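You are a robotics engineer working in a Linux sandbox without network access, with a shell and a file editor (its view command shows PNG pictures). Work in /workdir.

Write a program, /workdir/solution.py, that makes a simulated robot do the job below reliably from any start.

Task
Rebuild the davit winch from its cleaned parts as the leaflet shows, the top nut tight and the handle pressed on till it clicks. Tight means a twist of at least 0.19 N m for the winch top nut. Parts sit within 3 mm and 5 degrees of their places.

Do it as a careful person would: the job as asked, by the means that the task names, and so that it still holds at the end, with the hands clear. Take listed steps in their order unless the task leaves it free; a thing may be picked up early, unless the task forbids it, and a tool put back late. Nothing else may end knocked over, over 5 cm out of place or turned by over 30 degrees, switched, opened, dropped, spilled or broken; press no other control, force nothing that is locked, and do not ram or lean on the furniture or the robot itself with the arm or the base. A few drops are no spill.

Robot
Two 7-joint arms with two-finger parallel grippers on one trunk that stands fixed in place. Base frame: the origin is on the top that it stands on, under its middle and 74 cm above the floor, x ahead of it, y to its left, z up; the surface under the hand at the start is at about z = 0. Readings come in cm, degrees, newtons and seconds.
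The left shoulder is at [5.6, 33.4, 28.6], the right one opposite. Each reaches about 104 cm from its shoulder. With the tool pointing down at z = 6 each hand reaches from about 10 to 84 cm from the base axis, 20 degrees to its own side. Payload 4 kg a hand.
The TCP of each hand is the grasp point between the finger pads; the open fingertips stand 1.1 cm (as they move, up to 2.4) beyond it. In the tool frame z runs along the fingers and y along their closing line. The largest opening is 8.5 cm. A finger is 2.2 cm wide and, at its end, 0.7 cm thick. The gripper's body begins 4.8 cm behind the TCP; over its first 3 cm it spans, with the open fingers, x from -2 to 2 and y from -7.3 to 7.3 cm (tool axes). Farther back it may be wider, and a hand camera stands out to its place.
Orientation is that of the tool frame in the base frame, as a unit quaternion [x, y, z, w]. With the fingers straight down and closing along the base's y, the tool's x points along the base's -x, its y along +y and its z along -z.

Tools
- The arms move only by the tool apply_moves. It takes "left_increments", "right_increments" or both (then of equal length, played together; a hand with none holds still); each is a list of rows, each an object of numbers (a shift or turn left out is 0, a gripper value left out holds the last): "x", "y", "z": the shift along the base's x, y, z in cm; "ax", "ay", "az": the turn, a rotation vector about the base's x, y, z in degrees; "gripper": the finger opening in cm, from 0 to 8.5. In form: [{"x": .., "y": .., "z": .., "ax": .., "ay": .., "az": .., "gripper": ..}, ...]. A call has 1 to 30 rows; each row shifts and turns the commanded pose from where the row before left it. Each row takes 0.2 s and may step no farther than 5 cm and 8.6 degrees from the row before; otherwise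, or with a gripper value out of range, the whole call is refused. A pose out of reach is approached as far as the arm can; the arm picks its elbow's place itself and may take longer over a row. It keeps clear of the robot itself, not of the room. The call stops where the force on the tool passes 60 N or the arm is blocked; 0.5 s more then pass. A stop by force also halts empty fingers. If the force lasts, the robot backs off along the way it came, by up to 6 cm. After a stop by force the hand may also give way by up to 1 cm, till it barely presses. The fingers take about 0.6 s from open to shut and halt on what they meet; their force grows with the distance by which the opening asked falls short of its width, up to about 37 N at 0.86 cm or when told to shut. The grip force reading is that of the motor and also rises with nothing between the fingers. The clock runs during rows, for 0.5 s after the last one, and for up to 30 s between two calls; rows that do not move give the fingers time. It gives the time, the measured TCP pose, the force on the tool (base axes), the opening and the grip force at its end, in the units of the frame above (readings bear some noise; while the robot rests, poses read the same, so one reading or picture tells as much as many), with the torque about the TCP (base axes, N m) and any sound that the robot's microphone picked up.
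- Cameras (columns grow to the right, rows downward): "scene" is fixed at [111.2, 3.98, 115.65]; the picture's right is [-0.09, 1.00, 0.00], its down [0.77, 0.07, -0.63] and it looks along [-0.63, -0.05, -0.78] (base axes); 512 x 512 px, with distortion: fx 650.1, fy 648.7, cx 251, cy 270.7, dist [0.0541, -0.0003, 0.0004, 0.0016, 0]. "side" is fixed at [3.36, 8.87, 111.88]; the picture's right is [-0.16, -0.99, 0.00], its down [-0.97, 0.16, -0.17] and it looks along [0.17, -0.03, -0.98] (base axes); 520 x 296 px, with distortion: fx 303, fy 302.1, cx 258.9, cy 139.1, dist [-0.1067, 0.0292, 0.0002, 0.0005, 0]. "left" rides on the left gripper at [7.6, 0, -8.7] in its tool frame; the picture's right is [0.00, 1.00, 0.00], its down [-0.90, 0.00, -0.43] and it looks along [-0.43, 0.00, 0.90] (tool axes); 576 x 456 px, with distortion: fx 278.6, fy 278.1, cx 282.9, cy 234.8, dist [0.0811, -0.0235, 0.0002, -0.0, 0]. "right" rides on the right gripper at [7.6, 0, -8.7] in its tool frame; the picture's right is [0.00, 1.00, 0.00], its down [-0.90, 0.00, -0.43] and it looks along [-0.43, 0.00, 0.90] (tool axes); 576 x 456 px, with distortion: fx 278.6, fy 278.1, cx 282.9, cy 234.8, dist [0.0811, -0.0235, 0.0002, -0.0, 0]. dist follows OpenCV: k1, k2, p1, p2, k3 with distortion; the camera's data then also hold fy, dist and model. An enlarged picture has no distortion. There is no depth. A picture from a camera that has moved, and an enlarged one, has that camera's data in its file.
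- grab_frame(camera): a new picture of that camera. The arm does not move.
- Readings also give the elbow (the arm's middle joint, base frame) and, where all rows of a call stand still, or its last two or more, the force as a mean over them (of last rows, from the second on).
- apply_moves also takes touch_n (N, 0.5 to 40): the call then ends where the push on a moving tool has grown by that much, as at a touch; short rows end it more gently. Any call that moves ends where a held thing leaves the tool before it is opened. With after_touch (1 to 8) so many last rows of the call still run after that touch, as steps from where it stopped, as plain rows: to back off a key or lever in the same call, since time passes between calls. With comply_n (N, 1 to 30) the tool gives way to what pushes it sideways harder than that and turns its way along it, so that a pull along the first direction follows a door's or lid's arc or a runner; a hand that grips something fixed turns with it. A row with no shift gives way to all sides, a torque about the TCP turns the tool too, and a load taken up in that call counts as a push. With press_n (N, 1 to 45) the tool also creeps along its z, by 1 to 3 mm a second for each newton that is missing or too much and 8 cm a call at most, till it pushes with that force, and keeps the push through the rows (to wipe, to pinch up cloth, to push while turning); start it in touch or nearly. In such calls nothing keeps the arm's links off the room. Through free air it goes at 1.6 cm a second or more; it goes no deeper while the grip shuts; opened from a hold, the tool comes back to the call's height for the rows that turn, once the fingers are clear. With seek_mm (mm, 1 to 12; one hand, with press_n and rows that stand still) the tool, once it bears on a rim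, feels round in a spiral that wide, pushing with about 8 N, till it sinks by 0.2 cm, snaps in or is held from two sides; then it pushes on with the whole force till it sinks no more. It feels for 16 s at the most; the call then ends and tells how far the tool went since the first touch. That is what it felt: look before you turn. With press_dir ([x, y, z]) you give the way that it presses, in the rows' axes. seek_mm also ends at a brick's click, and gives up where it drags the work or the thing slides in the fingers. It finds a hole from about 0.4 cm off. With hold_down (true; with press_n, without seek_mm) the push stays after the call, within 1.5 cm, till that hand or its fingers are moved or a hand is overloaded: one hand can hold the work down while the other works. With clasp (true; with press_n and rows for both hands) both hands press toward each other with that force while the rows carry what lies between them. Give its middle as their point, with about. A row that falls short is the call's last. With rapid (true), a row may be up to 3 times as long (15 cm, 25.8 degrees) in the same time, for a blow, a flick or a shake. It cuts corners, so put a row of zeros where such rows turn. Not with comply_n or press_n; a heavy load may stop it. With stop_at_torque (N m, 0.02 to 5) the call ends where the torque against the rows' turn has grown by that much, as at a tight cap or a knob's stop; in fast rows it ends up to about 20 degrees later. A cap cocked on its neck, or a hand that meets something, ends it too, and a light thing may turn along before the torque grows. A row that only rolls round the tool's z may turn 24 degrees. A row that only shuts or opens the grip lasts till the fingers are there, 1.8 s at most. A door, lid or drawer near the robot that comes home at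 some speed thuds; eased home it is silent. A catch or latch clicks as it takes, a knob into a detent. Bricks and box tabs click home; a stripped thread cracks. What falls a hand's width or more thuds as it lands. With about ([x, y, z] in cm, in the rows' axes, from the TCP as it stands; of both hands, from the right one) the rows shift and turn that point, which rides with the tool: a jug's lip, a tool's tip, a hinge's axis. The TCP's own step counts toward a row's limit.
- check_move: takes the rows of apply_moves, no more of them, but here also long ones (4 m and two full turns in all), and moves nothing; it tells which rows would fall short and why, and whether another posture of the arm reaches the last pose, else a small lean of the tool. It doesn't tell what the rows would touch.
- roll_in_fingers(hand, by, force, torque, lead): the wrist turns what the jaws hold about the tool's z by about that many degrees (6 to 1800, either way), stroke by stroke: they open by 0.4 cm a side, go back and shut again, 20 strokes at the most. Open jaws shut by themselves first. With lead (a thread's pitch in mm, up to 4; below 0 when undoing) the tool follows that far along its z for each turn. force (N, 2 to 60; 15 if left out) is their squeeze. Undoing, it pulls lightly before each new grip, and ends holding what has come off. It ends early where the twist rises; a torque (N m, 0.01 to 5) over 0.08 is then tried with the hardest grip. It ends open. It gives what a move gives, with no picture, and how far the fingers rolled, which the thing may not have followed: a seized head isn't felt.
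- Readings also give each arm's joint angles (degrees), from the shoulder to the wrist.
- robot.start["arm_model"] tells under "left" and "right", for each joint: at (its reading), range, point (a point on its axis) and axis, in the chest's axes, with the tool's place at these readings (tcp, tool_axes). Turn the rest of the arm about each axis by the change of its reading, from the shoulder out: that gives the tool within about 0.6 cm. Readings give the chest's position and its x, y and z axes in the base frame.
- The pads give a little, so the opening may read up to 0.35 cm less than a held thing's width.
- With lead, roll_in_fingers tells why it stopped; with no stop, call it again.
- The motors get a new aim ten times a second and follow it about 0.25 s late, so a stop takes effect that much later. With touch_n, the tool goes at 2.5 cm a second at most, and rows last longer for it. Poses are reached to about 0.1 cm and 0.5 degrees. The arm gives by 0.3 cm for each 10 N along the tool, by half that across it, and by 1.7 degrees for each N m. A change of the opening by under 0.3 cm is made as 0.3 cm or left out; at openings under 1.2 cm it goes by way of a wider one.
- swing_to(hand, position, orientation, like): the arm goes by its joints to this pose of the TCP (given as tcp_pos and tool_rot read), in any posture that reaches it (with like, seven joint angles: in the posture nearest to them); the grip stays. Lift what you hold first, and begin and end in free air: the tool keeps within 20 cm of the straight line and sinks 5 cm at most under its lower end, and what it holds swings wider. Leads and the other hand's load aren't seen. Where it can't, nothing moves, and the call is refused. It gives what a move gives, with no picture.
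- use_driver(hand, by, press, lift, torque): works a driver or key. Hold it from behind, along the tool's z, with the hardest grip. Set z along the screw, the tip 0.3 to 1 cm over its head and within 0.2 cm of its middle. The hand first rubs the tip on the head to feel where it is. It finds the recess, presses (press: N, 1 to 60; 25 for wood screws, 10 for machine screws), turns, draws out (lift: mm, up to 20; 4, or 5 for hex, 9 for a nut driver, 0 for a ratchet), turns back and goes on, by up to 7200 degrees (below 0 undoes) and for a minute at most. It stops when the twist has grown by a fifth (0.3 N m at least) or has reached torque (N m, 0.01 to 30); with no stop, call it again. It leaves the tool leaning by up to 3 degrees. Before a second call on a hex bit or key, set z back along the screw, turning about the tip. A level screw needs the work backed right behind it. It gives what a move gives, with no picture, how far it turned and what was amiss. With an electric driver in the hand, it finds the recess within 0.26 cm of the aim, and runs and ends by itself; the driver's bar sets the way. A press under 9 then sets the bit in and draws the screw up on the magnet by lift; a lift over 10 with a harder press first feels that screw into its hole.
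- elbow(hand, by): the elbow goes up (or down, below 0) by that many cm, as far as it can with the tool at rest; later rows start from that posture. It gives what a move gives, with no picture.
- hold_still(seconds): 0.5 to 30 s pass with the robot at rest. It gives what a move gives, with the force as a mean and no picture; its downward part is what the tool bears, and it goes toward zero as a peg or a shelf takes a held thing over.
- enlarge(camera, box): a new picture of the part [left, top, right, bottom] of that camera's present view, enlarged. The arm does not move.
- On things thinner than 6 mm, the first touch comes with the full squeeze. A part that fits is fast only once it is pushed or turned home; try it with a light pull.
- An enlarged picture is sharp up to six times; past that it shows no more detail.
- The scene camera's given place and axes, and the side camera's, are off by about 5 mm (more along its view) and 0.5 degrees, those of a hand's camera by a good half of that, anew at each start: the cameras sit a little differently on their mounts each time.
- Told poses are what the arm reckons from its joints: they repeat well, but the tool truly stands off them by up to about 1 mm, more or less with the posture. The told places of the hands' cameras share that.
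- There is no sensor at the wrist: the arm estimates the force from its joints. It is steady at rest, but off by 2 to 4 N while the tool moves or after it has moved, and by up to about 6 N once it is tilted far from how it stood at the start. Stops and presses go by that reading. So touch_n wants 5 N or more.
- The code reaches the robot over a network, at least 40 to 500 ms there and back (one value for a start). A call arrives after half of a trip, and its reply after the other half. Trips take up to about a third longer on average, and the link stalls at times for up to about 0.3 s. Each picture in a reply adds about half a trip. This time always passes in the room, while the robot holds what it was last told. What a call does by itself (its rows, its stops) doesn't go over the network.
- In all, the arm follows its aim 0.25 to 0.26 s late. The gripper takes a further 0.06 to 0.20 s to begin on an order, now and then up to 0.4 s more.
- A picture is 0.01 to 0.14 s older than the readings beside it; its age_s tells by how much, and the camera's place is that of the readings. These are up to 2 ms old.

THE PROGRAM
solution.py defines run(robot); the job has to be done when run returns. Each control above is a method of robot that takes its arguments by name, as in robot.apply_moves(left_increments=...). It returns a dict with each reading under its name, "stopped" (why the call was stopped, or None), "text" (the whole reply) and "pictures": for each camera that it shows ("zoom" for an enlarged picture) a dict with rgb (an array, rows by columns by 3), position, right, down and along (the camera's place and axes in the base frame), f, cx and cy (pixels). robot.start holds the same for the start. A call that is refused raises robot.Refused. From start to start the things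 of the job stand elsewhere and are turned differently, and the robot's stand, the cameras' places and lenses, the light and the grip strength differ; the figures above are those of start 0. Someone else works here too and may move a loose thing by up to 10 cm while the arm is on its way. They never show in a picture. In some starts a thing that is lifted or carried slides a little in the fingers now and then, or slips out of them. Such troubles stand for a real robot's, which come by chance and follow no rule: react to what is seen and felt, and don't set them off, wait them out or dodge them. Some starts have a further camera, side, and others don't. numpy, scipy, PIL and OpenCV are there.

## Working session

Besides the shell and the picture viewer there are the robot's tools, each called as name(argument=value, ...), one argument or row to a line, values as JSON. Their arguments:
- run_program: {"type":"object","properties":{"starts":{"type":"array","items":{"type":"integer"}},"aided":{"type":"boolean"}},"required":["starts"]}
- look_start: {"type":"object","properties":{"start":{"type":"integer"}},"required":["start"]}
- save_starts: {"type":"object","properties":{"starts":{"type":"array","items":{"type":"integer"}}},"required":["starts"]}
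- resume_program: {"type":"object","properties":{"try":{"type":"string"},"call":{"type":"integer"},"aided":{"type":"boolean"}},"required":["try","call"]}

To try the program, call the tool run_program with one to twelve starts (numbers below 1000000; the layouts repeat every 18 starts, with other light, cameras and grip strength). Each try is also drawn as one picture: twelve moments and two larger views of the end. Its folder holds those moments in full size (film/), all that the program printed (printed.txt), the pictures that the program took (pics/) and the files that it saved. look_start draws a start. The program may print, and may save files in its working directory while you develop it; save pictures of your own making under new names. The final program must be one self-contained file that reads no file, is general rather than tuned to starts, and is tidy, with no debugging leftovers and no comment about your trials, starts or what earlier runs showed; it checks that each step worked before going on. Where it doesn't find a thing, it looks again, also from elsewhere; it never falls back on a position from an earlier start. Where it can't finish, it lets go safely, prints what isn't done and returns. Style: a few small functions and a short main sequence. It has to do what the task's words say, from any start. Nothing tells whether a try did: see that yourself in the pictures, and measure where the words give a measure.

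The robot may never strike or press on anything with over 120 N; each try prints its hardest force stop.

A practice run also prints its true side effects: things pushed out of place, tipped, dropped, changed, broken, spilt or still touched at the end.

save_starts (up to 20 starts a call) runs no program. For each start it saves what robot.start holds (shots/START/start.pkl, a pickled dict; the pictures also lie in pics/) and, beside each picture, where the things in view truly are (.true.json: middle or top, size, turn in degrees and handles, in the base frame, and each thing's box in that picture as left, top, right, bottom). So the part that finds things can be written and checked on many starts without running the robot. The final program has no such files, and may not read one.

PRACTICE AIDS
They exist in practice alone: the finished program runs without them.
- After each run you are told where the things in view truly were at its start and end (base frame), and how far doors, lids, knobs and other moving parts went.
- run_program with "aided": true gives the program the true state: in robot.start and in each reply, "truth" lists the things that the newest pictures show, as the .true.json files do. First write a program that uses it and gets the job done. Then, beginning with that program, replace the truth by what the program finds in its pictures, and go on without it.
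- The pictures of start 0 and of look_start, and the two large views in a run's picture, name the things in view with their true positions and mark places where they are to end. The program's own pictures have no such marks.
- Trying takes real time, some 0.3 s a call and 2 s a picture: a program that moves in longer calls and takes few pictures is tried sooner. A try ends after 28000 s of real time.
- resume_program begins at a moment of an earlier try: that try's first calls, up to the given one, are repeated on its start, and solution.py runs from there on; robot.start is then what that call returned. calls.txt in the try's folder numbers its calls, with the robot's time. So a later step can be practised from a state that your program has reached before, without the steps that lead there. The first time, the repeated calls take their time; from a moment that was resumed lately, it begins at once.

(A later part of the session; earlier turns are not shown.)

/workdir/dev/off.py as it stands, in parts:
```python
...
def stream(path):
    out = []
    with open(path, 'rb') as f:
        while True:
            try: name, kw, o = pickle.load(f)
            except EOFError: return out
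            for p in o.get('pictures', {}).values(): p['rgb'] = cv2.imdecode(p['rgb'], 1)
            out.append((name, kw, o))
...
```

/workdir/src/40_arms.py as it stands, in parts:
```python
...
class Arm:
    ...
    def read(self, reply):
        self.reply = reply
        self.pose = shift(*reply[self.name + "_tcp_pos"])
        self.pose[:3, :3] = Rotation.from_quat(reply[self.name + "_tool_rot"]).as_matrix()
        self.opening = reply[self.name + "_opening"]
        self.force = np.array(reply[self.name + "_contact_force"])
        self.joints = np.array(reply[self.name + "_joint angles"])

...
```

```bash
cd /workdir && grep -v '^    play' runs/011_start3/log.txt | cut -c1-260 | head -150
```

```text
pedestal [35.23  0.96  1.43 -0.29  0.3   0.11] (0.63 191.99)
pedestal [35.83  1.1   1.26 -0.28 -0.12 -0.02] (0.73 182.64)
pedestal [35.28  1.03  1.4  -0.34  0.34  0.09] (0.67 164.06)
pedestal [35.14  1.64  1.3   0.17  0.34  0.08] (0.67 182.29)
calib right [-0.23 -0.12  0.07  0.27 -0.17 -0.41] [35.49  1.39  1.2   0.    0.    0.39]
pedestal [35.77  1.42  1.19 -0.11 -0.18 -0.09] (0.69 183.48)
pedestal [35.42  1.54  1.27  0.04  0.19 -0.26] (0.69 185.84)
pedestal [35.34  1.19  1.25 -0.24  0.27 -0.23] (0.72 182.45)
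calib left [ 0.11 -0.08 -0.04  0.07  0.18 -0.03] [35.55  1.32  1.2   0.    0.   -0.12]
leaflet [54.3   3.05 -0.02] [0.45 0.48 0.48 0.48 0.53 0.54 0.54 0.54]
  reject 27 drum 0.12 [43.6  21.75  6.55] lean 1 yaw -1 true carrier off [-0.5   3.85  4.35] tilt 0 yaw -78.0 | drum:-5.4/0.11 drum:-5.3/0.12 lean -4.89
  reject 28 handle 0.34 [44.   49.08  1.3 ] lean 90 yaw 111 true bearing off [ 1.2  10.98 -1.2 ] tilt 0 yaw -67.0 | handleL:4.2/0.30 handleL:4.7/0.28 handleL:7.5/0.34 lean 8.28
  found 29 carrier 0.72 [44.03 17.72  2.13] lean 0 yaw 12 true carrier off [-0.07 -0.18 -0.07] tilt 0 yaw -78.0 | carrier:-12.8/0.07 carrier:51.5/0.72 lean 52.02
  reject 30 top plate 0.12 [41.58 30.47  1.74] lean 8 yaw -2 true bearing off [-0.52 -0.93 -0.76] tilt 0 yaw 16.0 | top pla:-3.7/0.09 top pla:-3.5/0.10 lean -2.93
  found 31 spacer 0.89 [48.76 37.54  2.  ] lean 0 yaw 2 true spacer off [-0.04 -0.16 -0.  ] tilt 0 yaw 168.0 | bearing:2.8/0.32 top nut:5.6/0.47 spacer:21.7/0.89 lean 21.90
  found 32 bearing 0.70 [42.05 31.25  2.5 ] lean 0 yaw 1 true bearing off [-0.05 -0.15 -0.  ] tilt 0 yaw 16.0 | pawlL:0.9/0.31 spacer:2.5/0.28 bearing:12.0/0.70 lean 12.05
  found 33 bearing 0.71 [42.76 37.95  2.5 ] lean 0 yaw 0 true bearing off [-0.04 -0.15 -0.  ] tilt 0 yaw -67.0 | pawlL:0.9/0.30 spacer:1.6/0.25 bearing:12.0/0.71 lean 12.09
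  found 34 small gear 0.62 [30.86 38.08  1.9 ] lean 0 yaw 16 true small gear off [-0.04 -0.12  0.  ] tilt 0 yaw -150.0 | pawl:2.1/0.41 pawl:5.6/0.70 small g:8.0/0.62 lean 7.99
  found 35 pawl 0.70 [30.59 34.52  1.9 ] lean 0 yaw -6 true pawl off [-0.01 -0.08 -0.  ] tilt 0 yaw -7.0 | spacerL:1.9/0.34 pawl:1.9/0.39 pawl:5.7/0.70 lean 6.48
  found 36 bearing 0.43 [37.81 53.58  1.7 ] lean 78 yaw -93 true bearing off [-4.99 15.48 -0.8 ] tilt 0 yaw -67.0 | bearingL:-0.2/0.18 pawlL:0.5/0.27 pawlL:0.6/0.28 lean 3.13
  reject 37 pawl 0.30 [28.62 50.19  0.38] lean 94 yaw -92 true small gear off [-2.28 11.99 -1.52] tilt 0 yaw -150.0 | spacerL:-0.6/0.14 pawlL:-0.0/0.20 pawlL:0.1/0.21 lean 0.83
  reject 38 pawl 0.28 [28.62 50.18  0.38] lean 94 yaw -125 true small gear off [-2.28 11.98 -1.52] tilt 0 yaw -150.0 | spacerL:-0.7/0.13 pawlL:-0.3/0.16 pawlL:0.1/0.22 lean 0.72
  reject 42 handle 0.39 [14.24 49.04  1.47] lean 107 yaw 3 true small gear off [-6.66 12.84 -0.43] tilt 0 yaw 44.0 | handleL:5.0/0.32 handleL:6.6/0.32 handleL:6.8/0.33 lean 10.15
  reject 43 top plate 0.14 [25.64 14.93  1.38] lean 8 yaw 0 true large gear off [ 0.04 -0.47 -0.52] tilt 0 yaw -90.0 | top pla:-3.3/0.10 top pla:-2.8/0.11 lean -1.90
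  found 44 large gear 0.69 [25.5  15.24  1.91] lean 0 yaw 1 true large gear off [-0.1  -0.16  0.01] tilt 0 yaw -90.0 | pawlL:0.0/0.20 spacer:1.4/0.25 large g:16.9/0.69 lean 17.06
  found 45 small gear 0.65 [21.02 26.77  1.9 ] lean 0 yaw 1 true small gear off [-0.08 -0.13  0.  ] tilt 0 yaw -164.0 | pawl:2.0/0.40 pawl:5.0/0.77 small g:8.4/0.65 lean 8.41
  reject 46 pawl 0.28 [ 4.52 52.94  0.36] lean 103 yaw 159 true small gear off [-16.38  16.74  -1.54] tilt 0 yaw 44.0 | pawlL:-0.0/0.20 pawlL:0.3/0.23 pawl:0.5/0.25 lean 0.68
  found 47 small gear 0.63 [20.84 36.07  1.9 ] lean 0 yaw 7 true small gear off [-0.06 -0.13  0.  ] tilt 0 yaw 44.0 | top nutL:-0.5/0.14 pawlL:-0.0/0.20 small g:8.0/0.63 lean 8.08
  found 48 pawl 0.79 [16.92 21.28  0.7 ] lean 0 yaw -118 true pawl off [-0.08 -0.12 -0.  ] tilt 0 yaw -118.0 | pawlL:0.2/0.23 pawl:2.1/0.40 pawl:6.2/0.79 lean 6.25
  reject 49 pawl 0.28 [ 4.52 52.85  0.41] lean 98 yaw 152 true small gear off [-16.38  16.65  -1.49] tilt 0 yaw 44.0 | pawlL:-0.3/0.17 pawlL:0.1/0.21 pawl:0.3/0.23 lean 0.69
  reject 50 pawl 0.22 [10.82 51.11  0.5 ] lean 70 yaw 148 true small gear off [-10.08  14.91  -1.4 ] tilt 0 yaw 44.0 | pawlL:-0.6/0.10 pawlL:-0.3/0.14 spacerL:-0.3/0.17 lean 0.11
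  reject 51 pawl 0.19 [14.37 51.12  0.44] lean 78 yaw 144 true small gear off [-6.53 14.92 -1.46] tilt 0 yaw 44.0 | bearingL:-0.8/0.13 pawlL:-0.5/0.11 pawlL:-0.2/0.16 lean -0.04
  reject 55 handle 0.38 [51.    5.69  2.16] lean 95 yaw -83 true pawl off [3.5  0.89 0.26] tilt 0 yaw 15.0 | handleL:3.0/0.25 handleL:3.3/0.26 handleL:3.9/0.27 lean 10.03
  reject 56 top plate 0.10 [ 44.73 -15.99   1.33] lean 16 yaw 0 true drum off [ 1.63  1.61 -5.07] tilt 0 yaw -90.0 | top pla:-4.1/0.07 top pla:-3.3/0.10 lean -2.70
  reject 57 top nut 0.24 [ 40.6  -20.22   3.01] lean 68 yaw 5 true drum off [-2.5  -2.62 -3.39] tilt 0 yaw -90.0 | pawlL:-0.8/0.08 top nutL:-0.7/0.09 pawlL:0.1/0.22 lean 0.21
  found 58 pawl 0.81 [47.53  4.77  1.39] lean 6 yaw 15 true pawl off [ 0.03 -0.03 -0.51] tilt 0 yaw 15.0 | pawlL:0.6/0.27 pawl:2.8/0.44 pawl:5.9/0.71 lean 7.11
  reject 62 handle 0.39 [29.9   2.52  2.57] lean 95 yaw 158 true pedestal off [-5.7   1.12 -6.53] tilt 0 yaw -90.0 | handleL:0.4/0.21 handleL:0.8/0.21 handleL:3.7/0.27 lean 10.06
  reject 63 top plate 0.09 [ 24.91 -14.32   1.37] lean 20 yaw -2 true handle off [-0.69  6.78 -3.53] tilt 0 yaw -90.0 | top pla:-4.1/0.07 top pla:-3.8/0.08 lean -3.04
  found 64 top nut 0.59 [ 24.16 -16.75   3.  ] lean 100 yaw -90 true handle off [-1.44  4.35 -1.9 ] tilt 0 yaw -90.0 | spacerL:0.7/0.25 top nutL:1.2/0.31 spacer:1.6/0.25 lean 4.28
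  found 69 drum 0.57 [ 42.95 -17.58   6.41] lean 0 yaw -2 true drum off [-0.15  0.02  0.01] tilt 0 yaw -90.0 | drum:-6.8/0.09 drum:22.8/0.57 lean 23.14
  reject 70 handle 0.37 [ 56.31 -27.58   1.  ] lean 91 yaw -17 true top plate off [10.71  3.02 -1.3 ] tilt 0 yaw -90.0 | handleL:-1.8/0.17 handleL:0.6/0.21 handleL:3.5/0.29 lean 6.63
  found 71 top plate 0.87 [ 45.53 -30.57   2.3 ] lean 0 yaw 0 true top plate off [-0.07  0.03  0.  ] tilt 0 yaw -90.0 | top pla:-3.5/0.10 top pla:21.8/0.87 lean 22.59
  found 75 handle 0.63 [ 25.43 -21.04   4.91] lean 0 yaw -90 true handle off [-0.17  0.06  0.01] tilt 0 yaw -90.0 | handleL:5.4/0.30 handleL:8.7/0.36 handle:28.9/0.63 lean 33.79
SURVEY 16 lacks [] call 75
PLAN direct large gear right 4.91 [25.5  15.24  1.91] tilt 60 w 4.10 yaw 174 115 [34.85  2.83  5.48] call 75 t 215.20
  found 79 large gear 0.71 [25.51 15.34  1.9 ] lean 0 yaw 2 true large gear off [-0.09 -0.06  0.  ] tilt 0 yaw -90.0 | large gL:-4.2/0.07 large g:-3.8/0.06 large g:16.3/0.71 lean 16.38
  gripped 3.85 4.10
  held 88 large gear 0.57 [ 0.03 -0.06  0.04 -0.57  0.55 -0.29] true large gear off [-0.07 -0.04 -0.02] tilt 0 yaw -150.0
  base [-0.07 -0.01  0.01 -0.    0.    0.21] (0.27 44.02)
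  lowered [ 0.07  0.06  0.02 -0.26  0.1  -0.08] [1.  1.6 6.8]
RESULT 96 large gear 0.69 [-0.08  0.    0.07 -0.57  0.17  0.71] true large gear off [-0.12 -0.07  0.04] tilt 0 yaw -149.0
PLAN direct small gear right 4.18 [21.02 26.77  1.9 ] tilt 45 w 2.65 yaw -21 -11 [39.97  1.08  5.86] call 96 t 273.10
  found 101 small gear 0.73 [21.08 26.92  1.91] lean 0 yaw 2 true small gear off [-0.02  0.02  0.01] tilt 0 yaw -164.0 | small gL:-2.3/0.12 small gL:-2.2/0.11 small g:9.5/0.73 lean 9.42
  gripped 2.45 2.65
  held 110 small gear 0.61 [-0.04 -0.   -0.03  0.51 -0.01 -0.04] true small gear off [ 0.   -0.02  0.13] tilt 0 yaw -154.0
  base [-0.01  0.04  0.06  0.01  0.01  0.53] (0.72 86.59)
  lowered [ 0.03 -0.02  0.06  0.14 -0.03  0.17] [-0.7 -2.   5.6]
RESULT 117 small gear 0.68 [0.02 0.09 0.12 0.31 0.13 1.49] true small gear off [ 0.02 -0.    0.09] tilt 0 yaw -153.0
PLAN direct small gear right 3.58 [30.86 38.08  1.9 ] tilt 52 w 2.65 yaw -74 139 [32.83  5.12  5.74] call 117 t 315.10
  found 121 small gear 0.73 [30.86 38.2   1.9 ] lean 0 yaw 16 true small gear off [-0.04 -0.    0.  ] tilt 0 yaw -150.0 | small gL:-1.9/0.06 small g:-1.3/0.12 small g:9.2/0.73 lean 9.22
  gripped 2.35 2.65
  held 134 small gear 0.65 [-0.02  0.11 -0.13  0.95  1.69  0.34] true small gear off [-0.08 -0.    0.04] tilt 3 yaw 63.0
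  base [-0.01  0.04  0.03 -0.01  0.01  0.59] (0.74 84.43)
  lowered [ 0.04  0.03  0.03 -0.07  0.07 -0.37] [3.4 0.3 3.6]
RESULT 143 small gear 0.78 [-0.07 -0.02  0.09 -0.43 -0.1   0.29] true small gear off [-0.13 -0.08  0.06] tilt 0 yaw 63.0
PLAN direct small gear left 4.26 [20.84 36.07  1.9 ] tilt 52 w 2.65 yaw -38 -139 [32.81 -2.46  5.74] call 143 t 195.60
  found 149 small gear 0.71 [20.86 36.18  1.9 ] lean 0 yaw 7 true small gear off [-0.04 -0.02  0.  ] tilt 0 yaw 44.0 | small g:-1.2/0.07 small gL:-1.1/0.02 small g:9.0/0.71 lean 9.02
  gripped 2.45 2.65
TROUBLE the small gear is not in the fingers call 154
  reject 161 pawl 0.28 [ 4.29 52.44  0.47] lean 90 yaw -88 true small gear off [-16.71  16.34  -1.43] tilt 0 yaw 37.0 | top nutL:-1.0/0.09 pawlL:-0.4/0.12 pawlL:0.8/0.28 lean 0.76
  found 162 small gear 0.63 [20.9  35.93  1.9 ] lean 0 yaw 0 true small gear off [-0.1  -0.17  0.  ] tilt 0 yaw 37.0 | spacerL:-0.4/0.16 pawlL:0.0/0.20 small g:7.8/0.63 lean 7.88
PLAN direct small gear left 3.76 [20.9  35.93  1.9 ] tilt 52 w 2.65 yaw -23 -116 [33.4  -2.54  5.74] call 162 t 398.10
  found 167 small gear 0.75 [20.95 36.04  1.91] lean 0 yaw 0 true small gear off [-0.05 -0.06  0.01] tilt 0 yaw 37.0 | small gL:-1.3/0.04 small gL:-1.3/0.04 small g:9.5/0.75 lean 9.45
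  gripped 2.45 2.65
  held 176 small gear 0.63 [ 0.05 -0.07  0.09  0.41  0.35 -0.17] true small gear off [-0.04  0.04  0.01] tilt 0 yaw -57.0
  base [-0.01  0.09 -0.01  0.    0.01  0.01] (0.77 85.47)
  lowered [ 0.05 -0.02  0.04  0.23 -0.47  0.32] [-1.2  0.7  5.1]
RESULT 184 small gear 0.71 [0.01 0.08 0.08 0.1  0.25 0.24] true small gear off [-0.06 -0.01  0.05] tilt 0 yaw -57.0
PLAN direct carrier left 2.24 [44.03 17.72  2.13] tilt 52 w 3.52 yaw 72 60 [36.27  2.55  7.49] call 184 t 440.50
  found 189 carrier 0.75 [44.06 17.83  2.13] lean 0 yaw 12 true carrier off [-0.04 -0.07 -0.07] tilt 0 yaw -78.0 | carrier:-5.3/0.12 carrier:42.5/0.75 lean 42.41
  gripped 3.48 3.52
TROUBLE the carrier is not in the fingers call 196
  found 203 carrier 0.72 [43.98 17.71  2.13] lean 0 yaw 12 true carrier off [-0.02 -0.19 -0.07] tilt 0 yaw -78.0 | carrier:-12.9/0.07 carrier:51.5/0.72 lean 52.09
PLAN direct carrier right 2.28 [43.98 17.71  2.13] tilt 45 w 3.52 yaw -48 -60 [36.12  0.34  7.61] call 203 t 366.80
  found 208 carrier 0.68 [44.   17.9   2.15] lean 0 yaw 12 true carrier off [-0.    0.   -0.05] tilt 0 yaw -78.0 | carrier:-8.0/0.07 carrier:37.5/0.68 lean 37.75
  gripped 3.48 3.52
TROUBLE the carrier is not in the fingers call 213
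  found 220 carrier 0.72 [44.14 17.78  2.13] lean 0 yaw 11 true carrier off [-0.06 -0.22 -0.07] tilt 0 yaw -79.0 | carrier:-12.1/0.07 carrier:51.6/0.72 lean 52.12
PLAN direct carrier left 2.37 [44.14 17.78  2.13] tilt 60 w 3.52 yaw 71 60 [36.27  2.55  7.31] call 220 t 512.00
  found 224 carrier 0.75 [44.18 17.9   2.15] lean 0 yaw 11 true carrier off [-0.02 -0.1  -0.05] tilt 0 yaw -79.0 | carrier:-10.3/0.07 carrier:42.8/0.75 lean 43.02
  gripped 3.48 3.52
  held 233 carrier 0.70 [ 0.01  0.01  0.07 -0.06  0.08  0.06] true carrier off [-0.    0.01  0.11] tilt 0 yaw -90.0
  base [ 0.04 -0.03  0.01 -0.    0.    0.12] (0.31 45.47)
  lowered [-0.01  0.03  0.13 -0.45  0.22  0.06] [-1.6  2.3 12.1]
RESULT 240 carrier 0.64 [0.01 0.01 0.13 0.03 0.39 0.07] true carrier off [-0.03 -0.07  0.02] tilt 0 yaw -90.0
PLAN direct pawl left 3.54 [30.59 34.52  1.9 ] tilt 45 w 2.45 yaw -96 60 [37.72  4.93  7.67] call 240 t 549.70
  found 245 pawl 0.74 [30.58 34.59  1.9 ] lean 0 yaw -8 true pawl off [-0.02 -0.01 -0.  ] tilt 0 yaw -7.0 | pawlL:1.2/0.52 pawl:2.4/0.41 pawl:6.1/0.74 lean 6.63
  gripped 2.45 2.45
  held 256 pawl 0.68 [-0.06 -0.11  0.15 -0.54 -0.42 -0.48] true pawl off [-0.06  0.01  0.13] tilt 0 yaw 151.0
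  base [-0.01  0.01  0.02 -0.   -0.    0.09] (0.47 43.06)
  lowered [-0.03 -0.02  0.17 -0.28 -0.18 -0.33] [-0.3  0.5 10.4]
RESULT 266 pawl 0.81 [-0.   -0.01  0.16  0.15  0.06  0.34] true pawl off [-0.03 -0.06  0.03] tilt 0 yaw 151.0
PLAN aside pawl left 1.55 [47.53  4.77  1.39] tilt 0 w 2.50 yaw 90 90 [43.61 17.29  4.38] call 266 t 595.70
  found 270 pawl 0.81 [47.43  4.74  1.9 ] lean 0 yaw 16 true pawl off [-0.07 -0.06  0.  ] tilt 0 yaw 15.0 | pawlL:-0.1/0.12 pawl:1.7/0.35 pawl:6.5/0.81 lean 6.41
PLAN direct pawl right 3.76 [47.43  4.74  1.9 ] tilt 38 w 2.45 yaw -74 -180 [31.65  1.39  7.76] call 270 t 508.50
  found 275 pawl 0.80 [47.46  4.76  1.57] lean 0 yaw 16 true pawl off [-0.04 -0.04 -0.33] tilt 0 yaw 15.0 | pawlL:0.5/0.31 pawl:2.7/0.46 pawl:2.7/0.49 lean 6.29
PLAN aside pawl right 1.11 [47.46  4.76  1.57] tilt 0 w 2.44 yaw 120 120 [43.62 17.29  4.37] call 275 t 623.80
  found 280 pawl 0.72 [47.43  4.78  1.9 ] lean 0 yaw 16 true pawl off [-0.07 -0.02  0.  ] tilt 0 yaw 15.0 | pawlL:0.1/0.21 pawl:1.5/0.34 pawl:5.7/0.72 lean 6.22
PLAN direct pawl right 3.26 [47.43  4.78  1.9 ] tilt 38 w 2.45 yaw -74 -180 [31.65  1.39  7.76] call 280 t 643.80
  found 285 pawl 0.81 [47.43  4.73  1.54] lean 4 yaw 16 true pawl off [-0.07 -0.07 -0.36] tilt 0 yaw 15.0 | pawlL:0.6/0.30 pawl:2.8/0.49 pawl:5.5/0.72 lean 7.17
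PLAN aside pawl right 1.14 [47.43  4.73  1.54] tilt 0 w 2.52 yaw 120 120 [43.61 17.31  4.44] call 285 t 654.10
  found 290 pawl 0.75 [47.44  4.75  1.9 ] lean 0 yaw 16 true pawl off [-0.06 -0.05  0.  ] tilt 0 yaw 15.0 | pawlL:-0.2/0.18 pawl:1.7/0.36 pawl:5.9/0.75 lean 6.30
TROUBLE no steady way to the pawl was found call 290
PLAN direct pawl right 3.26 [47.44  4.75  1.9 ] tilt 38 w 2.45 yaw -74 -180 [31.65  1.39  7.76] call 291 t 678.20
  found 295 pawl 0.78 [47.45  4.76  1.66] lean 2 yaw 16 true pawl off [-0.05 -0.04 -0.24] tilt 0 yaw 15.0 | pawlL:0.7/0.33 pawl:2.7/0.46 pawl:2.8/0.48 lean 6.13
PLAN aside pawl right 1.10 [47.45  4.76  1.66] tilt 0 w 2.47 yaw 105 105 [43.59 17.29  4.4 ] call 295 t 687.10
  found 300 pawl 0.77 [47.43  4.78  1.9 ] lean 0 yaw 15 true pawl off [-0.07 -0.02  0.  ] tilt 0 yaw 15.0 | pawlL:0.8/0.29 pawl:1.6/0.35 pawl:6.1/0.77 lean 6.28
PLAN direct pawl right 3.26 [47.43  4.78  1.9 ] tilt 38 w 2.45 yaw -75 -180 [31.65  1.39  7.76] call 300 t 707.60
  found 305 pawl 0.82 [47.46  4.76  1.46] lean 0 yaw 16 true pawl off [-0.04 -0.04 -0.44] tilt 0 yaw 15.0 | pawlL:0.4/0.29 pawl:2.8/0.46 pawl:3.0/0.51 lean 6.49
PLAN aside pawl right 1.31 [47.46  4.76  1.46] tilt 0 w 2.44 yaw -60 -60 [43.62 17.3   4.37] call 305 t 718.90
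  found 309 pawl 0.81 [47.47  4.75  1.9 ] lean 0 yaw 15 true pawl off [-0.03 -0.05 -0.  ] tilt 0 yaw 15.0 | pawlL:1.2/0.39 pawl:2.0/0.38 pawl:6.6/0.81 lean 6.79
PLAN direct pawl right 3.28 [47.47  4.75  1.9 ] tilt 38 w 2.45 yaw -75 -180 [31.65  1.39  7.76] call 309 t 733.20
  found 313 pawl 0.79 [47.53  4.77  1.46] lean 6 yaw 16 true pawl off [ 0.03 -0.03 -0.44] tilt 0 yaw 15.0 | pawlL:0.4/0.27 pawl:2.8/0.49 pawl:5.3/0.70 lean 6.65
TROUBLE no steady way to the pawl was found call 313
PLAN aside pawl right 1.31 [47.53  4.77  1.46] tilt 0 w 2.56 yaw -75 -75 [43.59 17.3   4.49] call 314 t 750.00
  found 318 pawl 0.81 [47.46  4.76  1.92] lean 2 yaw 16 true pawl off [-0.04 -0.04  0.02] tilt 0 yaw 15.0 | pawlL:1.1/0.32 pawl:1.9/0.38 pawl:5.4/0.71 lean 6.53
PLAN direct pawl right 3.93 [47.46  4.76  1.92] tilt 47 w 2.45 yaw -74 -180 [31.35  1.39  7.67] call 318 t 763.10
  found 322 pawl 0.85 [47.46  4.83  1.47] lean 2 yaw 16 true pawl off [-0.04  0.03 -0.43] tilt 0 yaw 15.0 | pawlL:1.0/0.46 pawl:2.2/0.41 pawl:6.3/0.75 lean 7.46
PLAN aside pawl right 1.30 [47.46  4.83  1.47] tilt 0 w 2.47 yaw 90 90 [43.61 17.36  4.4 ] call 322 t 768.60
  found 327 pawl 0.80 [47.44  4.8   1.9 ] lean 0 yaw 16 true pawl off [-0.06  0.    0.  ] tilt 0 yaw 15.0 | pawlL:-0.2/0.18 pawl:1.6/0.35 pawl:6.4/0.80 lean 6.32
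PLAN direct pawl right 3.95 [47.44  4.8   1.9 ] tilt 26 w 2.45 yaw -74 -180 [31.89  1.39  7.83] call 327 t 788.60
  found 332 pawl 0.76 [47.43  4.72  2.24] lean 8 yaw 15 true pawl off [-0.07 -0.08  0.34] tilt 0 yaw 15.0 | pawlL:0.1/0.28 pawl:2.5/0.45 pawl:5.6/0.69 lean 6.57
  gripped 2.45 2.45
  held 343 pawl 0.66 [-0.   -0.04 -0.3  -0.24 -2.32 -0.03] true pawl off [-0.11 -0.07  0.16] tilt 7 yaw -90.0
  base [-0.03  0.06 -0.01 -0.02 -0.01  0.51] (0.49 55.55)
  lowered [ 0.04 -0.    0.27  0.23  0.2   0.28] [ 1.4 -2.2 11.2]
  held 349 pawl 0.75 [ 0.11 -0.03  0.13 -1.14 -2.68  0.58] true pawl off [ 0.05 -0.07  0.25] tilt 4 yaw -90.0
  base [-0.04  0.06 -0.02 -0.01 -0.01  0.49] (0.49 53.36)
  lowered [0.07 0.01 0.37 0.37 0.08 0.31] [ 0.2 -2.5 10.9]
  held 356 pawl 0.65 [ 0.03  0.01 -0.02 -0.18 -0.04  0.24] true pawl off [ 0.06 -0.01  0.29] tilt 1 yaw -90.0
  base [-0.01  0.07 -0.01 -0.01 -0.01  0.52] (0.39 45.13)
  lowered [ 0.04 -0.03  0.33  0.19 -0.06 -0.07] [ 1.2 -2.4 12.7]
  held 365 pawl 0.65 [-0.06 -0.01 -0.   -0.13  0.54  0.15] true pawl off [ 0.03 -0.05  0.22] tilt 0 yaw -90.0
  base [-0.04  0.07 -0.01 -0.01 -0.01  0.54] (0.39 45.31)
  lowered [ 0.05  0.01  0.3   0.16 -0.1  -0.5 ] [ 1.4 -1.1  0.5]
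TROUBLE the pawl does not go on call 368
PLAN direct pawl left 4.17 [47.37  4.66  2.13] tilt 26 w 2.45 yaw -74 -180 [31.89  1.39  7.83] call 374 t 617.10
  found 379 pawl 0.79 [47.36  4.53  2.24] lean 8 yaw 14 true pawl off [-0.04 -0.07  0.34] tilt 0 yaw 14.0 | pawlL:0.8/0.51 pawl:2.2/0.41 pawl:5.5/0.69 lean 6.81
  gripped 2.48 2.45
  held 388 pawl 0.67 [ 0.09  0.   -0.32 -0.47 -1.68 -1.16] true pawl off [0.02 0.01 0.12] tilt 8 yaw -90.0
```

```bash
cd /workdir && grep -v '^    play' runs/011_start3/log.txt | tail -n +151 | grep -v '^  reject' | cut -c1-420 | head -130
```

```text
  base [0.04 0.04 0.01 0.01 0.01 0.09] (0.56 55.49)
  lowered [ 0.04 -0.04  0.14  0.56 -0.39 -0.29] [-0.5 -0.2  9.5]
RESULT 397 pawl 0.82 [ 0.11  0.07  0.02 -0.33 -1.43  0.47] true pawl off [-0.06 -0.03 -0.11] tilt 0 yaw -89.0
PLAN aside pawl right 2.87 [16.92 21.28  0.7 ] tilt 10 w 2.34 yaw 0 0 [27.06 21.31  4.34] call 397 t 862.60
  found 402 pawl 0.77 [16.97 21.4   0.69] lean 0 yaw -117 true pawl off [-0.03 -0.   -0.01] tilt 0 yaw -118.0 | pawlL:0.4/0.24 pawlL:0.7/0.29 pawl:5.9/0.77 lean 6.70
  gripped 2.35 2.35
PLAN direct pawl right 3.97 [27.59 21.33  1.92] tilt 26 w 2.45 yaw 153 -60 [37.32 -1.88  7.83] call 415 t 933.80
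  found 420 pawl 0.77 [27.48 21.36  1.85] lean 8 yaw -118 true pawl off [-0.12  0.06 -0.05] tilt 0 yaw -118.0 | pawlL:-0.0/0.00 pawl:1.7/0.36 pawl:5.4/0.68 lean 6.65
  gripped 2.48 2.45
  held 431 pawl 0.61 [ 0.05 -0.08 -0.13  0.97  0.72  0.92] true pawl off [ 0.03 -0.08 -0.13] tilt 7 yaw 31.0
  base [-0.    0.08  0.01 -0.01  0.01  0.52] (0.54 51.39)
  lowered [ 0.08 -0.01  0.05 -0.42 -0.09  0.07] [-1.  -2.6  8.3]
RESULT 438 pawl 0.73 [-0.03  0.18  0.18  0.01  0.46  0.16] true pawl off [-0.08 -0.    0.04] tilt 0 yaw 29.0
PLAN direct bearing right 1.41 [42.05 31.25  2.5 ] tilt 45 w 3.52 yaw -59 -60 [35.97  0.6   9.61] call 438 t 972.10
  found 442 bearing 0.86 [42.04 31.41  2.52] lean 0 yaw 1 true bearing off [-0.06  0.01  0.02] tilt 0 yaw 16.0 | bearingL:0.0/0.20 bearingL:0.2/0.22 bearing:15.3/0.86 lean 15.28
  gripped 3.40 3.52
  held 454 bearing 0.53 [-0.04 -0.01  0.05  0.41  0.25  0.52] true bearing off [-0.04  0.04  0.03] tilt 0 yaw 15.0
  base [-0.01  0.1   0.04  0.02 -0.    0.42] (0.64 98.75)
  lowered [0.03 0.04 0.02 0.13 0.01 0.11] [-1.7 -2.5  8.1]
RESULT 461 bearing 0.81 [ 0.    0.12  0.13 -0.08 -0.05  0.49] true bearing off [-0.04  0.04  0.05] tilt 0 yaw 15.0
PLAN direct spacer right 2.69 [48.76 37.54  2.  ] tilt 45 w 3.37 yaw -73 -60 [35.98  0.59 11.72] call 461 t 1008.40
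  found 465 spacer 0.88 [48.75 37.71  2.02] lean 0 yaw 0 true spacer off [-0.05  0.01  0.02] tilt 0 yaw 168.0 | spacerL:0.1/0.22 spacerL:1.3/0.31 spacer:21.3/0.88 lean 21.36
  gripped 3.35 3.37
  held 474 spacer 0.68 [-0.03  0.   -0.12  0.29  0.43 -0.21] true spacer off [-0.09 -0.02  0.04] tilt 1 yaw -177.0
  base [-0.01  0.11  0.04  0.02 -0.01  0.44] (0.65 106.58)
  lowered [0.05 0.02 0.06 0.15 0.32 0.17] [-1.6 -2.2  8.7]
RESULT 481 spacer 0.94 [ 0.05  0.09  0.11  0.22 -0.11 -0.68] true spacer off [0.   0.01 0.03] tilt 0 yaw -176.0
PLAN direct bearing right 1.29 [42.76 37.95  2.5 ] tilt 26 w 3.52 yaw -105 -90 [35.55  1.31 13.95] call 481 t 1040.80
  found 485 bearing 0.77 [42.73 38.07  2.49] lean 0 yaw 1 true bearing off [-0.07 -0.03 -0.01] tilt 0 yaw -67.0 | bearingL:-0.1/0.19 bearingL:0.5/0.24 bearing:13.3/0.77 lean 13.53
  gripped 3.48 3.52
  held 495 bearing 0.53 [-0.02  0.01 -0.04 -0.47  0.12  0.2 ] true bearing off [-0.07 -0.01  0.03] tilt 0 yaw -53.0
  base [-0.03  0.07  0.03  0.    0.    0.52] (0.69 107.41)
  lowered [-0.02  0.03  0.05  0.01  0.06  0.27] [ 0.  -1.4  7.8]
RESULT 505 bearing 0.82 [-0.06  0.04  0.08 -0.21  0.07  0.13] true bearing off [-0.1  -0.03 -0.  ] tilt 0 yaw -52.0
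PLAN direct drum right 1.08 [ 42.95 -17.58   6.41] tilt 0 w 5.80 yaw -152 -150 [35.55  1.32 13.89] call 505 t 1073.90
  found 509 drum 0.62 [ 43.03 -17.59   6.42] lean 0 yaw 3 true drum off [-0.07  0.01  0.02] tilt 0 yaw -90.0 | drum:-6.1/0.08 drum:24.3/0.62 lean 24.34
  gripped 5.67 5.80
  held 521 drum 0.69 [-0.05  0.01 -0.05 -0.03  0.1  -0.03] true drum off [-0.01  0.04  0.03] tilt 1 yaw -93.0
  base [-0.02  0.14  0.01  0.   -0.    0.36] (0.74 77.69)
  lowered [ 0.08  0.02  0.04 -0.02 -0.01  0.3 ] [ 0.4 -2.7  2.3]
RESULT 531 drum 0.65 [ 0.04  0.14  0.03 -0.22 -0.15  0.04] true drum off [-0.02 -0.02  0.03] tilt 0 yaw -93.0
PLAN direct top plate right 1.70 [ 45.53 -30.57   2.3 ] tilt 0 w 5.20 yaw -150 -150 [35.55  1.32 16.02] call 531 t 1110.90
  found 535 top plate 0.68 [ 45.54 -30.59   2.31] lean 0 yaw 0 true top plate off [-0.06  0.01  0.01] tilt 0 yaw -90.0 | top pla:-4.6/0.06 top pla:15.0/0.68 lean 15.04
  gripped 5.20 5.20
  held 547 top plate 0.63 [ 0.04 -0.11 -0.04 -0.85 -0.19 -0.02] true top plate off [-0.07 -0.   -0.02] tilt 1 yaw -91.0
  base [-0.04  0.07  0.02  0.    0.01  0.48] (0.62 59.85)
  lowered [-0.04 -0.02 -0.02  0.19  0.44 -0.27] [ 0.2 -1.   0.9]
RESULT 554 top plate 0.65 [-0.07  0.07  0.03  0.03 -0.03  0.25] true top plate off [-0.12 -0.01  0.01] tilt 0 yaw -90.0
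PLAN aside top nut left 2.77 [ 24.16 -16.75   3.  ] tilt 0 w 1.79 yaw 90 90 [ 33.52 -16.67   5.19] call 554 t 903.90
  found 559 top nut 0.53 [ 24.61 -18.64   2.91] lean 91 yaw 90 true handle off [-0.99  2.46 -1.99] tilt 0 yaw -90.0 | top nut:-0.8/0.01 top nutL:0.8/0.33 top nutL:3.6/0.53 lean 3.93
PLAN aside top nut left 2.41 [ 24.61 -18.64   2.91] tilt 35 w 3.45 yaw 180 180 [ 31.7  -18.67   4.6 ] call 559 t 1155.20
  found 563 top nut 0.60 [ 23.45 -17.44   2.92] lean 90 yaw -89 true handle off [-2.15  3.66 -1.98] tilt 0 yaw -90.0 | top nut:-2.1/0.06 top nutL:4.4/0.63 top nutL:4.4/0.60 lean 4.67
PLAN aside top nut left 1.74 [ 23.45 -17.44   2.92] tilt 10 w 3.44 yaw 1 30 [ 34.96 -15.85   3.75] call 563 t 1169.10
TROUBLE the top nut is not where it was call 568
  found 580 top nut 0.46 [ 37.   -30.62   2.09] lean 12 yaw 2 true top nut off [-0.1  -0.02  0.29] tilt 0 yaw -90.0 | bearingL:0.4/0.23 spacerL:0.4/0.24 top nut:3.8/0.39 lean 5.12
PLAN direct top nut right 2.03 [ 37.   -30.62   2.09] tilt 12 w 3.44 yaw -178 180 [35.55  1.32 16.67] call 580 t 1202.30
  found 584 top nut 0.42 [ 37.03 -30.58   1.8 ] lean 0 yaw 0 true top nut off [-0.07  0.02  0.  ] tilt 0 yaw -90.0 | top nutL:-0.4/0.14 top nutL:0.4/0.24 top nut:3.9/0.42 lean 4.44
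  gripped 3.40 3.44
  held 594 top nut 0.42 [ 0.12 -0.06  0.15  0.04  0.5  -0.05] true top nut off [0.06 0.03 0.15] tilt 0 yaw -90.0
  base [-0.05  0.05  0.04  0.    0.    0.41] (0.32 34.96)
EXP before touch 595
EXP touch 596 [ 0.06  0.02  1.34  0.06  0.03 -0.22] t: 1226.6
left_tcp_pos: [33.95, 49.98, 42.04]
left_tool_rot: [0.966, -0.257, 0.001, 0.003]
left_contact_force: [-0.3, -0.2, 0.7]
left_torque: [-0.08, -0.15, 0.01]
left_opening: 4.25
left_grasp_force: 0.2
left_joint angles: [-12.8, 1.5, 19.8, 84.3, -0.8, 94.5, 62.3]
left_elbow: [7.2, 33.9, 70.61]
right_tcp_pos: [35.43, 1.41, 17.88]
right_tool_rot: [1.0, 0.001, 0.003, -0.001]
right_contact_force: [0.6, -0.9, 1.8]
right_torque: [0.4, -0.06, 0.07]
right_opening: 3.4
right_grasp_force: 38.1
right_joint angles: [34.9, 28.6, -21.4, 96.2, 12.2, 57.1, -60.5]
right_elbow: [22.69, -22.1, 65.6]
right joints allow a turn about the tool's z of: [180.0, -280.0]
chest position: [-0.0, 0.0, 28.58]
chest axes: [[1.0, 0.0, 0.0], [0.0, 1.0, 0.0], [0.0, 0.0, 1.0]]
stopped in row 10 (right hand): the force on the tool changed by as much as was asked; the commanded pose now lies on the row's line, as far along as the tool got
EXP roll 597 [   0.11    0.03    0.79    0.67   -0.81 -159.82] t: 1292.2
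left_tcp_pos: [33.95, 49.98, 42.04]
left_tool_rot: [0.966, -0.257, 0.001, 0.003]
left_contact_force: [-0.1, -0.2, 0.8]
left_mean force: [-0.02, -0.24, 0.79]
left_torque: [-0.08, -0.11, 0.01]
left_opening: 4.25
left_grasp_force: 0.0
left_joint angles: [-12.8, 1.5, 19.7, 84.3, -0.8, 94.5, 62.3]
left_elbow: [7.1, 33.91, 70.6]
right_tcp_pos: [35.48, 1.42, 17.33]
right_tool_rot: [-0.178, 0.984, -0.006, 0.001]
right_contact_force: [0.5, -0.1, 1.1]
right_mean force: [0.57, -0.11, 1.12]
right_torque: [0.24, -0.12, -0.03]
right_opening: 5.08
right_grasp_force: 0.0
right_joint angles: [87.8, 38.4, 61.9, 98.0, -36.0, 66.4, -175.3]
right_elbow: [7.89, -6.5, 61.2]
chest position: [-0.0, 0.0, 28.58]
chest axes: [[1.0, 0.0, 0.0], [0.0, 1.0, 0.0], [0.0, 0.0, 1.0]]
fingers rolled: 880.0
strokes: 6
{'name': 'winch top nut', 'centre': [35.6, 1.4, 15.4], 'size': [3.4, 3.4, 1.2], 'yaw': 111.0, 'tilt': 0, 'foot_top_z': [14.8, 16.0]}
EXP roll 599 [   0.18    0.02    0.41    0.66    0.33 -160.05] t: 1353.3
left_tcp_pos: [33.95, 49.98, 42.04]
left_tool_rot: [0.966, -0.257, 0.001, 0.003]
left_contact_force: [0.2, -0.1, 0.9]
left_mean force: [0.02, -0.21, 0.83]
left_torque: [-0.09, -0.1, 0.02]
left_opening: 4.25
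left_grasp_force: 0.1
left_joint angles: [-12.8, 1.5, 19.7, 84.3, -0.8, 94.5, 62.3]
left_elbow: [7.21, 33.89, 70.6]
right_tcp_pos: [35.55, 1.41, 16.95]
right_tool_rot: [-0.176, 0.984, 0.001, 0.001]
right_contact_force: [0.2, -2.4, 1.0]
right_mean force: [0.09, -2.35, 0.96]
right_torque: [0.56, -0.05, -0.02]
right_opening: 5.08
right_grasp_force: 0.0
right_joint angles: [86.3, 37.5, 59.4, 98.7, -35.5, 64.7, -175.9]
right_elbow: [8.49, -7.1, 61.62]
chest position: [-0.0, 0.0, 28.58]
chest axes: [[1.0, 0.0, 0.0], [0.0, 1.0, 0.0], [0.0, 0.0, 1.0]]
fingers rolled: 720.0
strokes: 5
{'name': 'winch top nut', 'centre': [35.6, 1.4, 15.0], 'size': [3.4, 3.4, 1.2], 'yaw': 112.0, 'tilt': 0, 'foot_top_z': [14.4, 15.6]}
```

```bash
cd /workdir && F='^    play|^  reject|^left_|^chest|^right_(tool|joint|elbow)'; grep -Ev "$F" runs/011_start3/log.txt | awk '/EXP roll 599/{f=1} f' | cut -c1-330 | tail -n +12 | head -90; echo; grep -nE 'stop|click|crack|tight|twist' runs/011_start3/calls.txt | tail -5; python3 - <<'EOF'
exec(open('/workdir/dev/off.py').read())
for r in ('011_start3','011_start17'):
    log = stream(f'/workdir/runs/{r}/rec.pkl')
    for i,(n,kw,o) in enumerate(log):
        if n=='roll_in_fingers': print(r,i,kw,[ (k,v) for k,v in o.items() if not k.startswith(('left','right','chest','text','pictures','truth'))], o['text'].split('chest axes')[1][60:])
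EOF
```

```text
right_tcp_pos: [35.55, 1.39, 16.68]
right_contact_force: [0.6, -1.0, 0.4]
right_mean force: [0.45, -1.09, 0.59]
right_torque: [0.41, 0.04, -0.03]
right_opening: 5.12
right_grasp_force: 0.2
fingers rolled: 611.0
strokes: 6
stopped: the twist at the wrist rose to the torque asked for
{'name': 'winch top nut', 'centre': [35.6, 1.4, 14.7], 'size': [3.4, 3.4, 1.2], 'yaw': -137.0, 'tilt': 0, 'foot_top_z': [14.1, 15.3]}
{'name': 'winch top nut', 'centre': [35.6, 1.4, 14.7], 'size': [3.4, 3.4, 1.2], 'yaw': -137.0, 'tilt': 0, 'foot_top_z': [14.1, 15.3]}
PLAN direct handle left 2.92 [ 25.43 -21.04   4.91] tilt 0 w 2.58 yaw 90 90 [35.55  1.32 18.06] call 606 t 1190.10
  found 611 handle 0.81 [ 25.56 -21.07   5.35] lean 4 yaw -90 true handle off [-0.04  0.03  0.45] tilt 0 yaw -90.0 | handle:2.4/0.30 handleL:5.6/0.34 handle:13.2/0.57 lean 24.59
  gripped 2.60 2.58
  held 620 handle 0.21 [-0.02  0.04 -0.38  0.9  -1.19  0.29] true handle off [-0.36 -0.82  6.98] tilt 55 yaw -86.0
TROUBLE the handle is not seen in the fingers call 620
PLAN direct handle left 4.20 [ 25.28 -21.24   4.71] tilt 0 w 2.58 yaw -90 -90 [35.55  1.32 18.06] call 626 t 1463.30
  found 631 handle 0.58 [ 26.43 -20.67   4.88] lean 0 yaw -82 true handle off [ 0.03  0.03 -0.02] tilt 0 yaw -82.0 | handleL:-0.8/0.18 handle:4.1/0.38 handle:16.5/0.58 lean 16.93
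  gripped 2.60 2.58
  held 642 handle 0.16 [-0.01 -0.09 -0.18  0.71  1.31  0.03] true handle off [-0.08 -0.83  7.26] tilt 56 yaw -88.0
TROUBLE the handle is not seen in the fingers call 642
PLAN direct handle right 5.03 [ 26.38 -20.71   4.74] tilt 0 w 2.58 yaw -82 -90 [35.55  1.32 18.06] call 648 t 1428.40
  found 653 handle 0.59 [ 26.75 -20.13   4.87] lean 0 yaw -79 true handle off [-0.05 -0.03 -0.03] tilt 0 yaw -79.0 | handleL:0.0/0.20 handle:1.2/0.23 handle:15.3/0.59 lean 17.47
  gripped 2.60 2.58
TROUBLE the handle is not in the fingers call 659
  found 669 handle 0.54 [25.22 -4.98  2.49] lean 90 yaw 95 true handle off [ 0.22  0.12 -0.61] tilt 91 yaw -76.0 | handleL:8.0/0.37 handleL:12.7/0.46 handleL:15.3/0.54 lean 17.57
PLAN aside handle left 1.68 [25.22 -4.98  2.49] tilt 10 w 2.58 yaw 15 30 [ 32.76 -20.31   6.72] call 669 t 1511.50
TROUBLE the handle is not where it was call 674
  found 679 handle 0.56 [25.21 -5.16  2.49] lean 90 yaw 72 true handle off [ 0.21 -0.06 -0.61] tilt 91 yaw -76.0 | handleL:7.0/0.35 handleL:8.5/0.39 handleL:16.0/0.56 lean 17.16
PLAN aside handle left 3.19 [25.21 -5.16  2.49] tilt 10 w 2.58 yaw 15 30 [ 32.76 -20.31   6.72] call 679 t 1602.60
TROUBLE the handle is not where it was call 683
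  found 688 handle 0.55 [25.23 -5.16  2.49] lean 90 yaw 70 true handle off [ 0.23 -0.06 -0.61] tilt 91 yaw -76.0 | handleL:7.1/0.36 handleL:8.4/0.38 handleL:15.7/0.55 lean 17.30
PLAN aside handle left 5.19 [25.23 -5.16  2.49] tilt 10 w 2.58 yaw 15 30 [ 32.76 -20.31   6.72] call 688 t 1637.70
TROUBLE the handle is not where it was call 692
  found 697 handle 0.54 [25.23 -5.15  2.49] lean 90 yaw 74 true handle off [ 0.23 -0.05 -0.61] tilt 91 yaw -76.0 | handleL:6.8/0.35 handleL:8.9/0.39 handleL:15.2/0.54 lean 16.70
PLAN aside handle left 7.19 [25.23 -5.15  2.49] tilt 10 w 2.58 yaw 15 30 [ 32.76 -20.31   6.72] call 697 t 1672.50
TROUBLE the handle is not where it was call 701
  found 706 handle 0.55 [25.23 -5.17  2.49] lean 90 yaw 92 true handle off [ 0.23 -0.07 -0.61] tilt 91 yaw -76.0 | handleL:6.9/0.35 handleL:9.1/0.40 handleL:15.8/0.55 lean 17.88
PLAN aside handle left 9.19 [25.23 -5.17  2.49] tilt 10 w 2.58 yaw 15 30 [ 32.76 -20.31   6.72] call 706 t 1710.30
TROUBLE the handle is not where it was call 710
  found 715 handle 0.54 [25.24 -5.16  2.49] lean 90 yaw 87 true handle off [ 0.24 -0.06 -0.61] tilt 91 yaw -76.0 | handleL:6.9/0.35 handleL:8.4/0.38 handleL:15.2/0.54 lean 17.22
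PLAN aside handle left 11.19 [25.24 -5.16  2.49] tilt 10 w 2.58 yaw 15 30 [ 32.76 -20.31   6.72] call 715 t 1752.10
TROUBLE the handle is not where it was call 719
  found 724 handle 0.54 [25.23 -5.15  2.49] lean 90 yaw 85 true handle off [ 0.23 -0.05 -0.61] tilt 91 yaw -76.0 | handleL:6.9/0.35 handleL:8.2/0.38 handleL:15.2/0.54 lean 17.10
PLAN aside handle left 13.19 [25.23 -5.15  2.49] tilt 10 w 2.58 yaw 15 30 [ 32.76 -20.31   6.72] call 724 t 1791.10
TROUBLE the handle is not where it was call 728

011_start3 597 {'hand': 'right', 'by': 1440, 'lead': 1.75, 'torque': 0.25} [('stopped', None), ('t', 1292.2), ('fingers rolled', 880.0), ('strokes', 6)] s rolled: 880.0
strokes: 6
011_start3 599 {'hand': 'right', 'by': 1440, 'lead': 1.75, 'torque': 0.25} [('stopped', None), ('t', 1353.3), ('fingers rolled', 720.0), ('strokes', 5)] s rolled: 720.0
strokes: 5
011_start3 601 {'hand': 'right', 'by': 1440, 'lead': 1.75, 'torque': 0.25} [('stopped', 'the twist at the wrist rose to the torque asked for'), ('t', 1420.2), ('fingers rolled', 611.0), ('strokes', 6)] s rolled: 611.0
strokes: 6
stopped: the twist at the wrist rose to the torque asked for
011_start17 489 {'hand': 'right', 'by': 1440, 'lead': 1.75, 'torque': 0.25} [('stopped', None), ('t', 1085.1), ('fingers rolled', 1020.0), ('strokes', 6)] s rolled: 1020.0
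strokes: 6
011_start17 491 {'hand': 'right', 'by': 1440, 'lead': 1.75, 'torque': 0.25} [('stopped', None), ('t', 1147.6), ('fingers rolled', 720.0), ('strokes', 5)] s rolled: 720.0
strokes: 5
011_start17 493 {'hand': 'right', 'by': 1440, 'lead': 1.75, 'torque': 0.25} [('stopped', 'the twist at the wrist rose to the torque asked for'), ('t', 1202.0), ('fingers rolled', 450.0), ('strokes', 5)] s rolled: 450.0
strokes: 5
stopped: the twist at the wrist rose to the torque asked for
```

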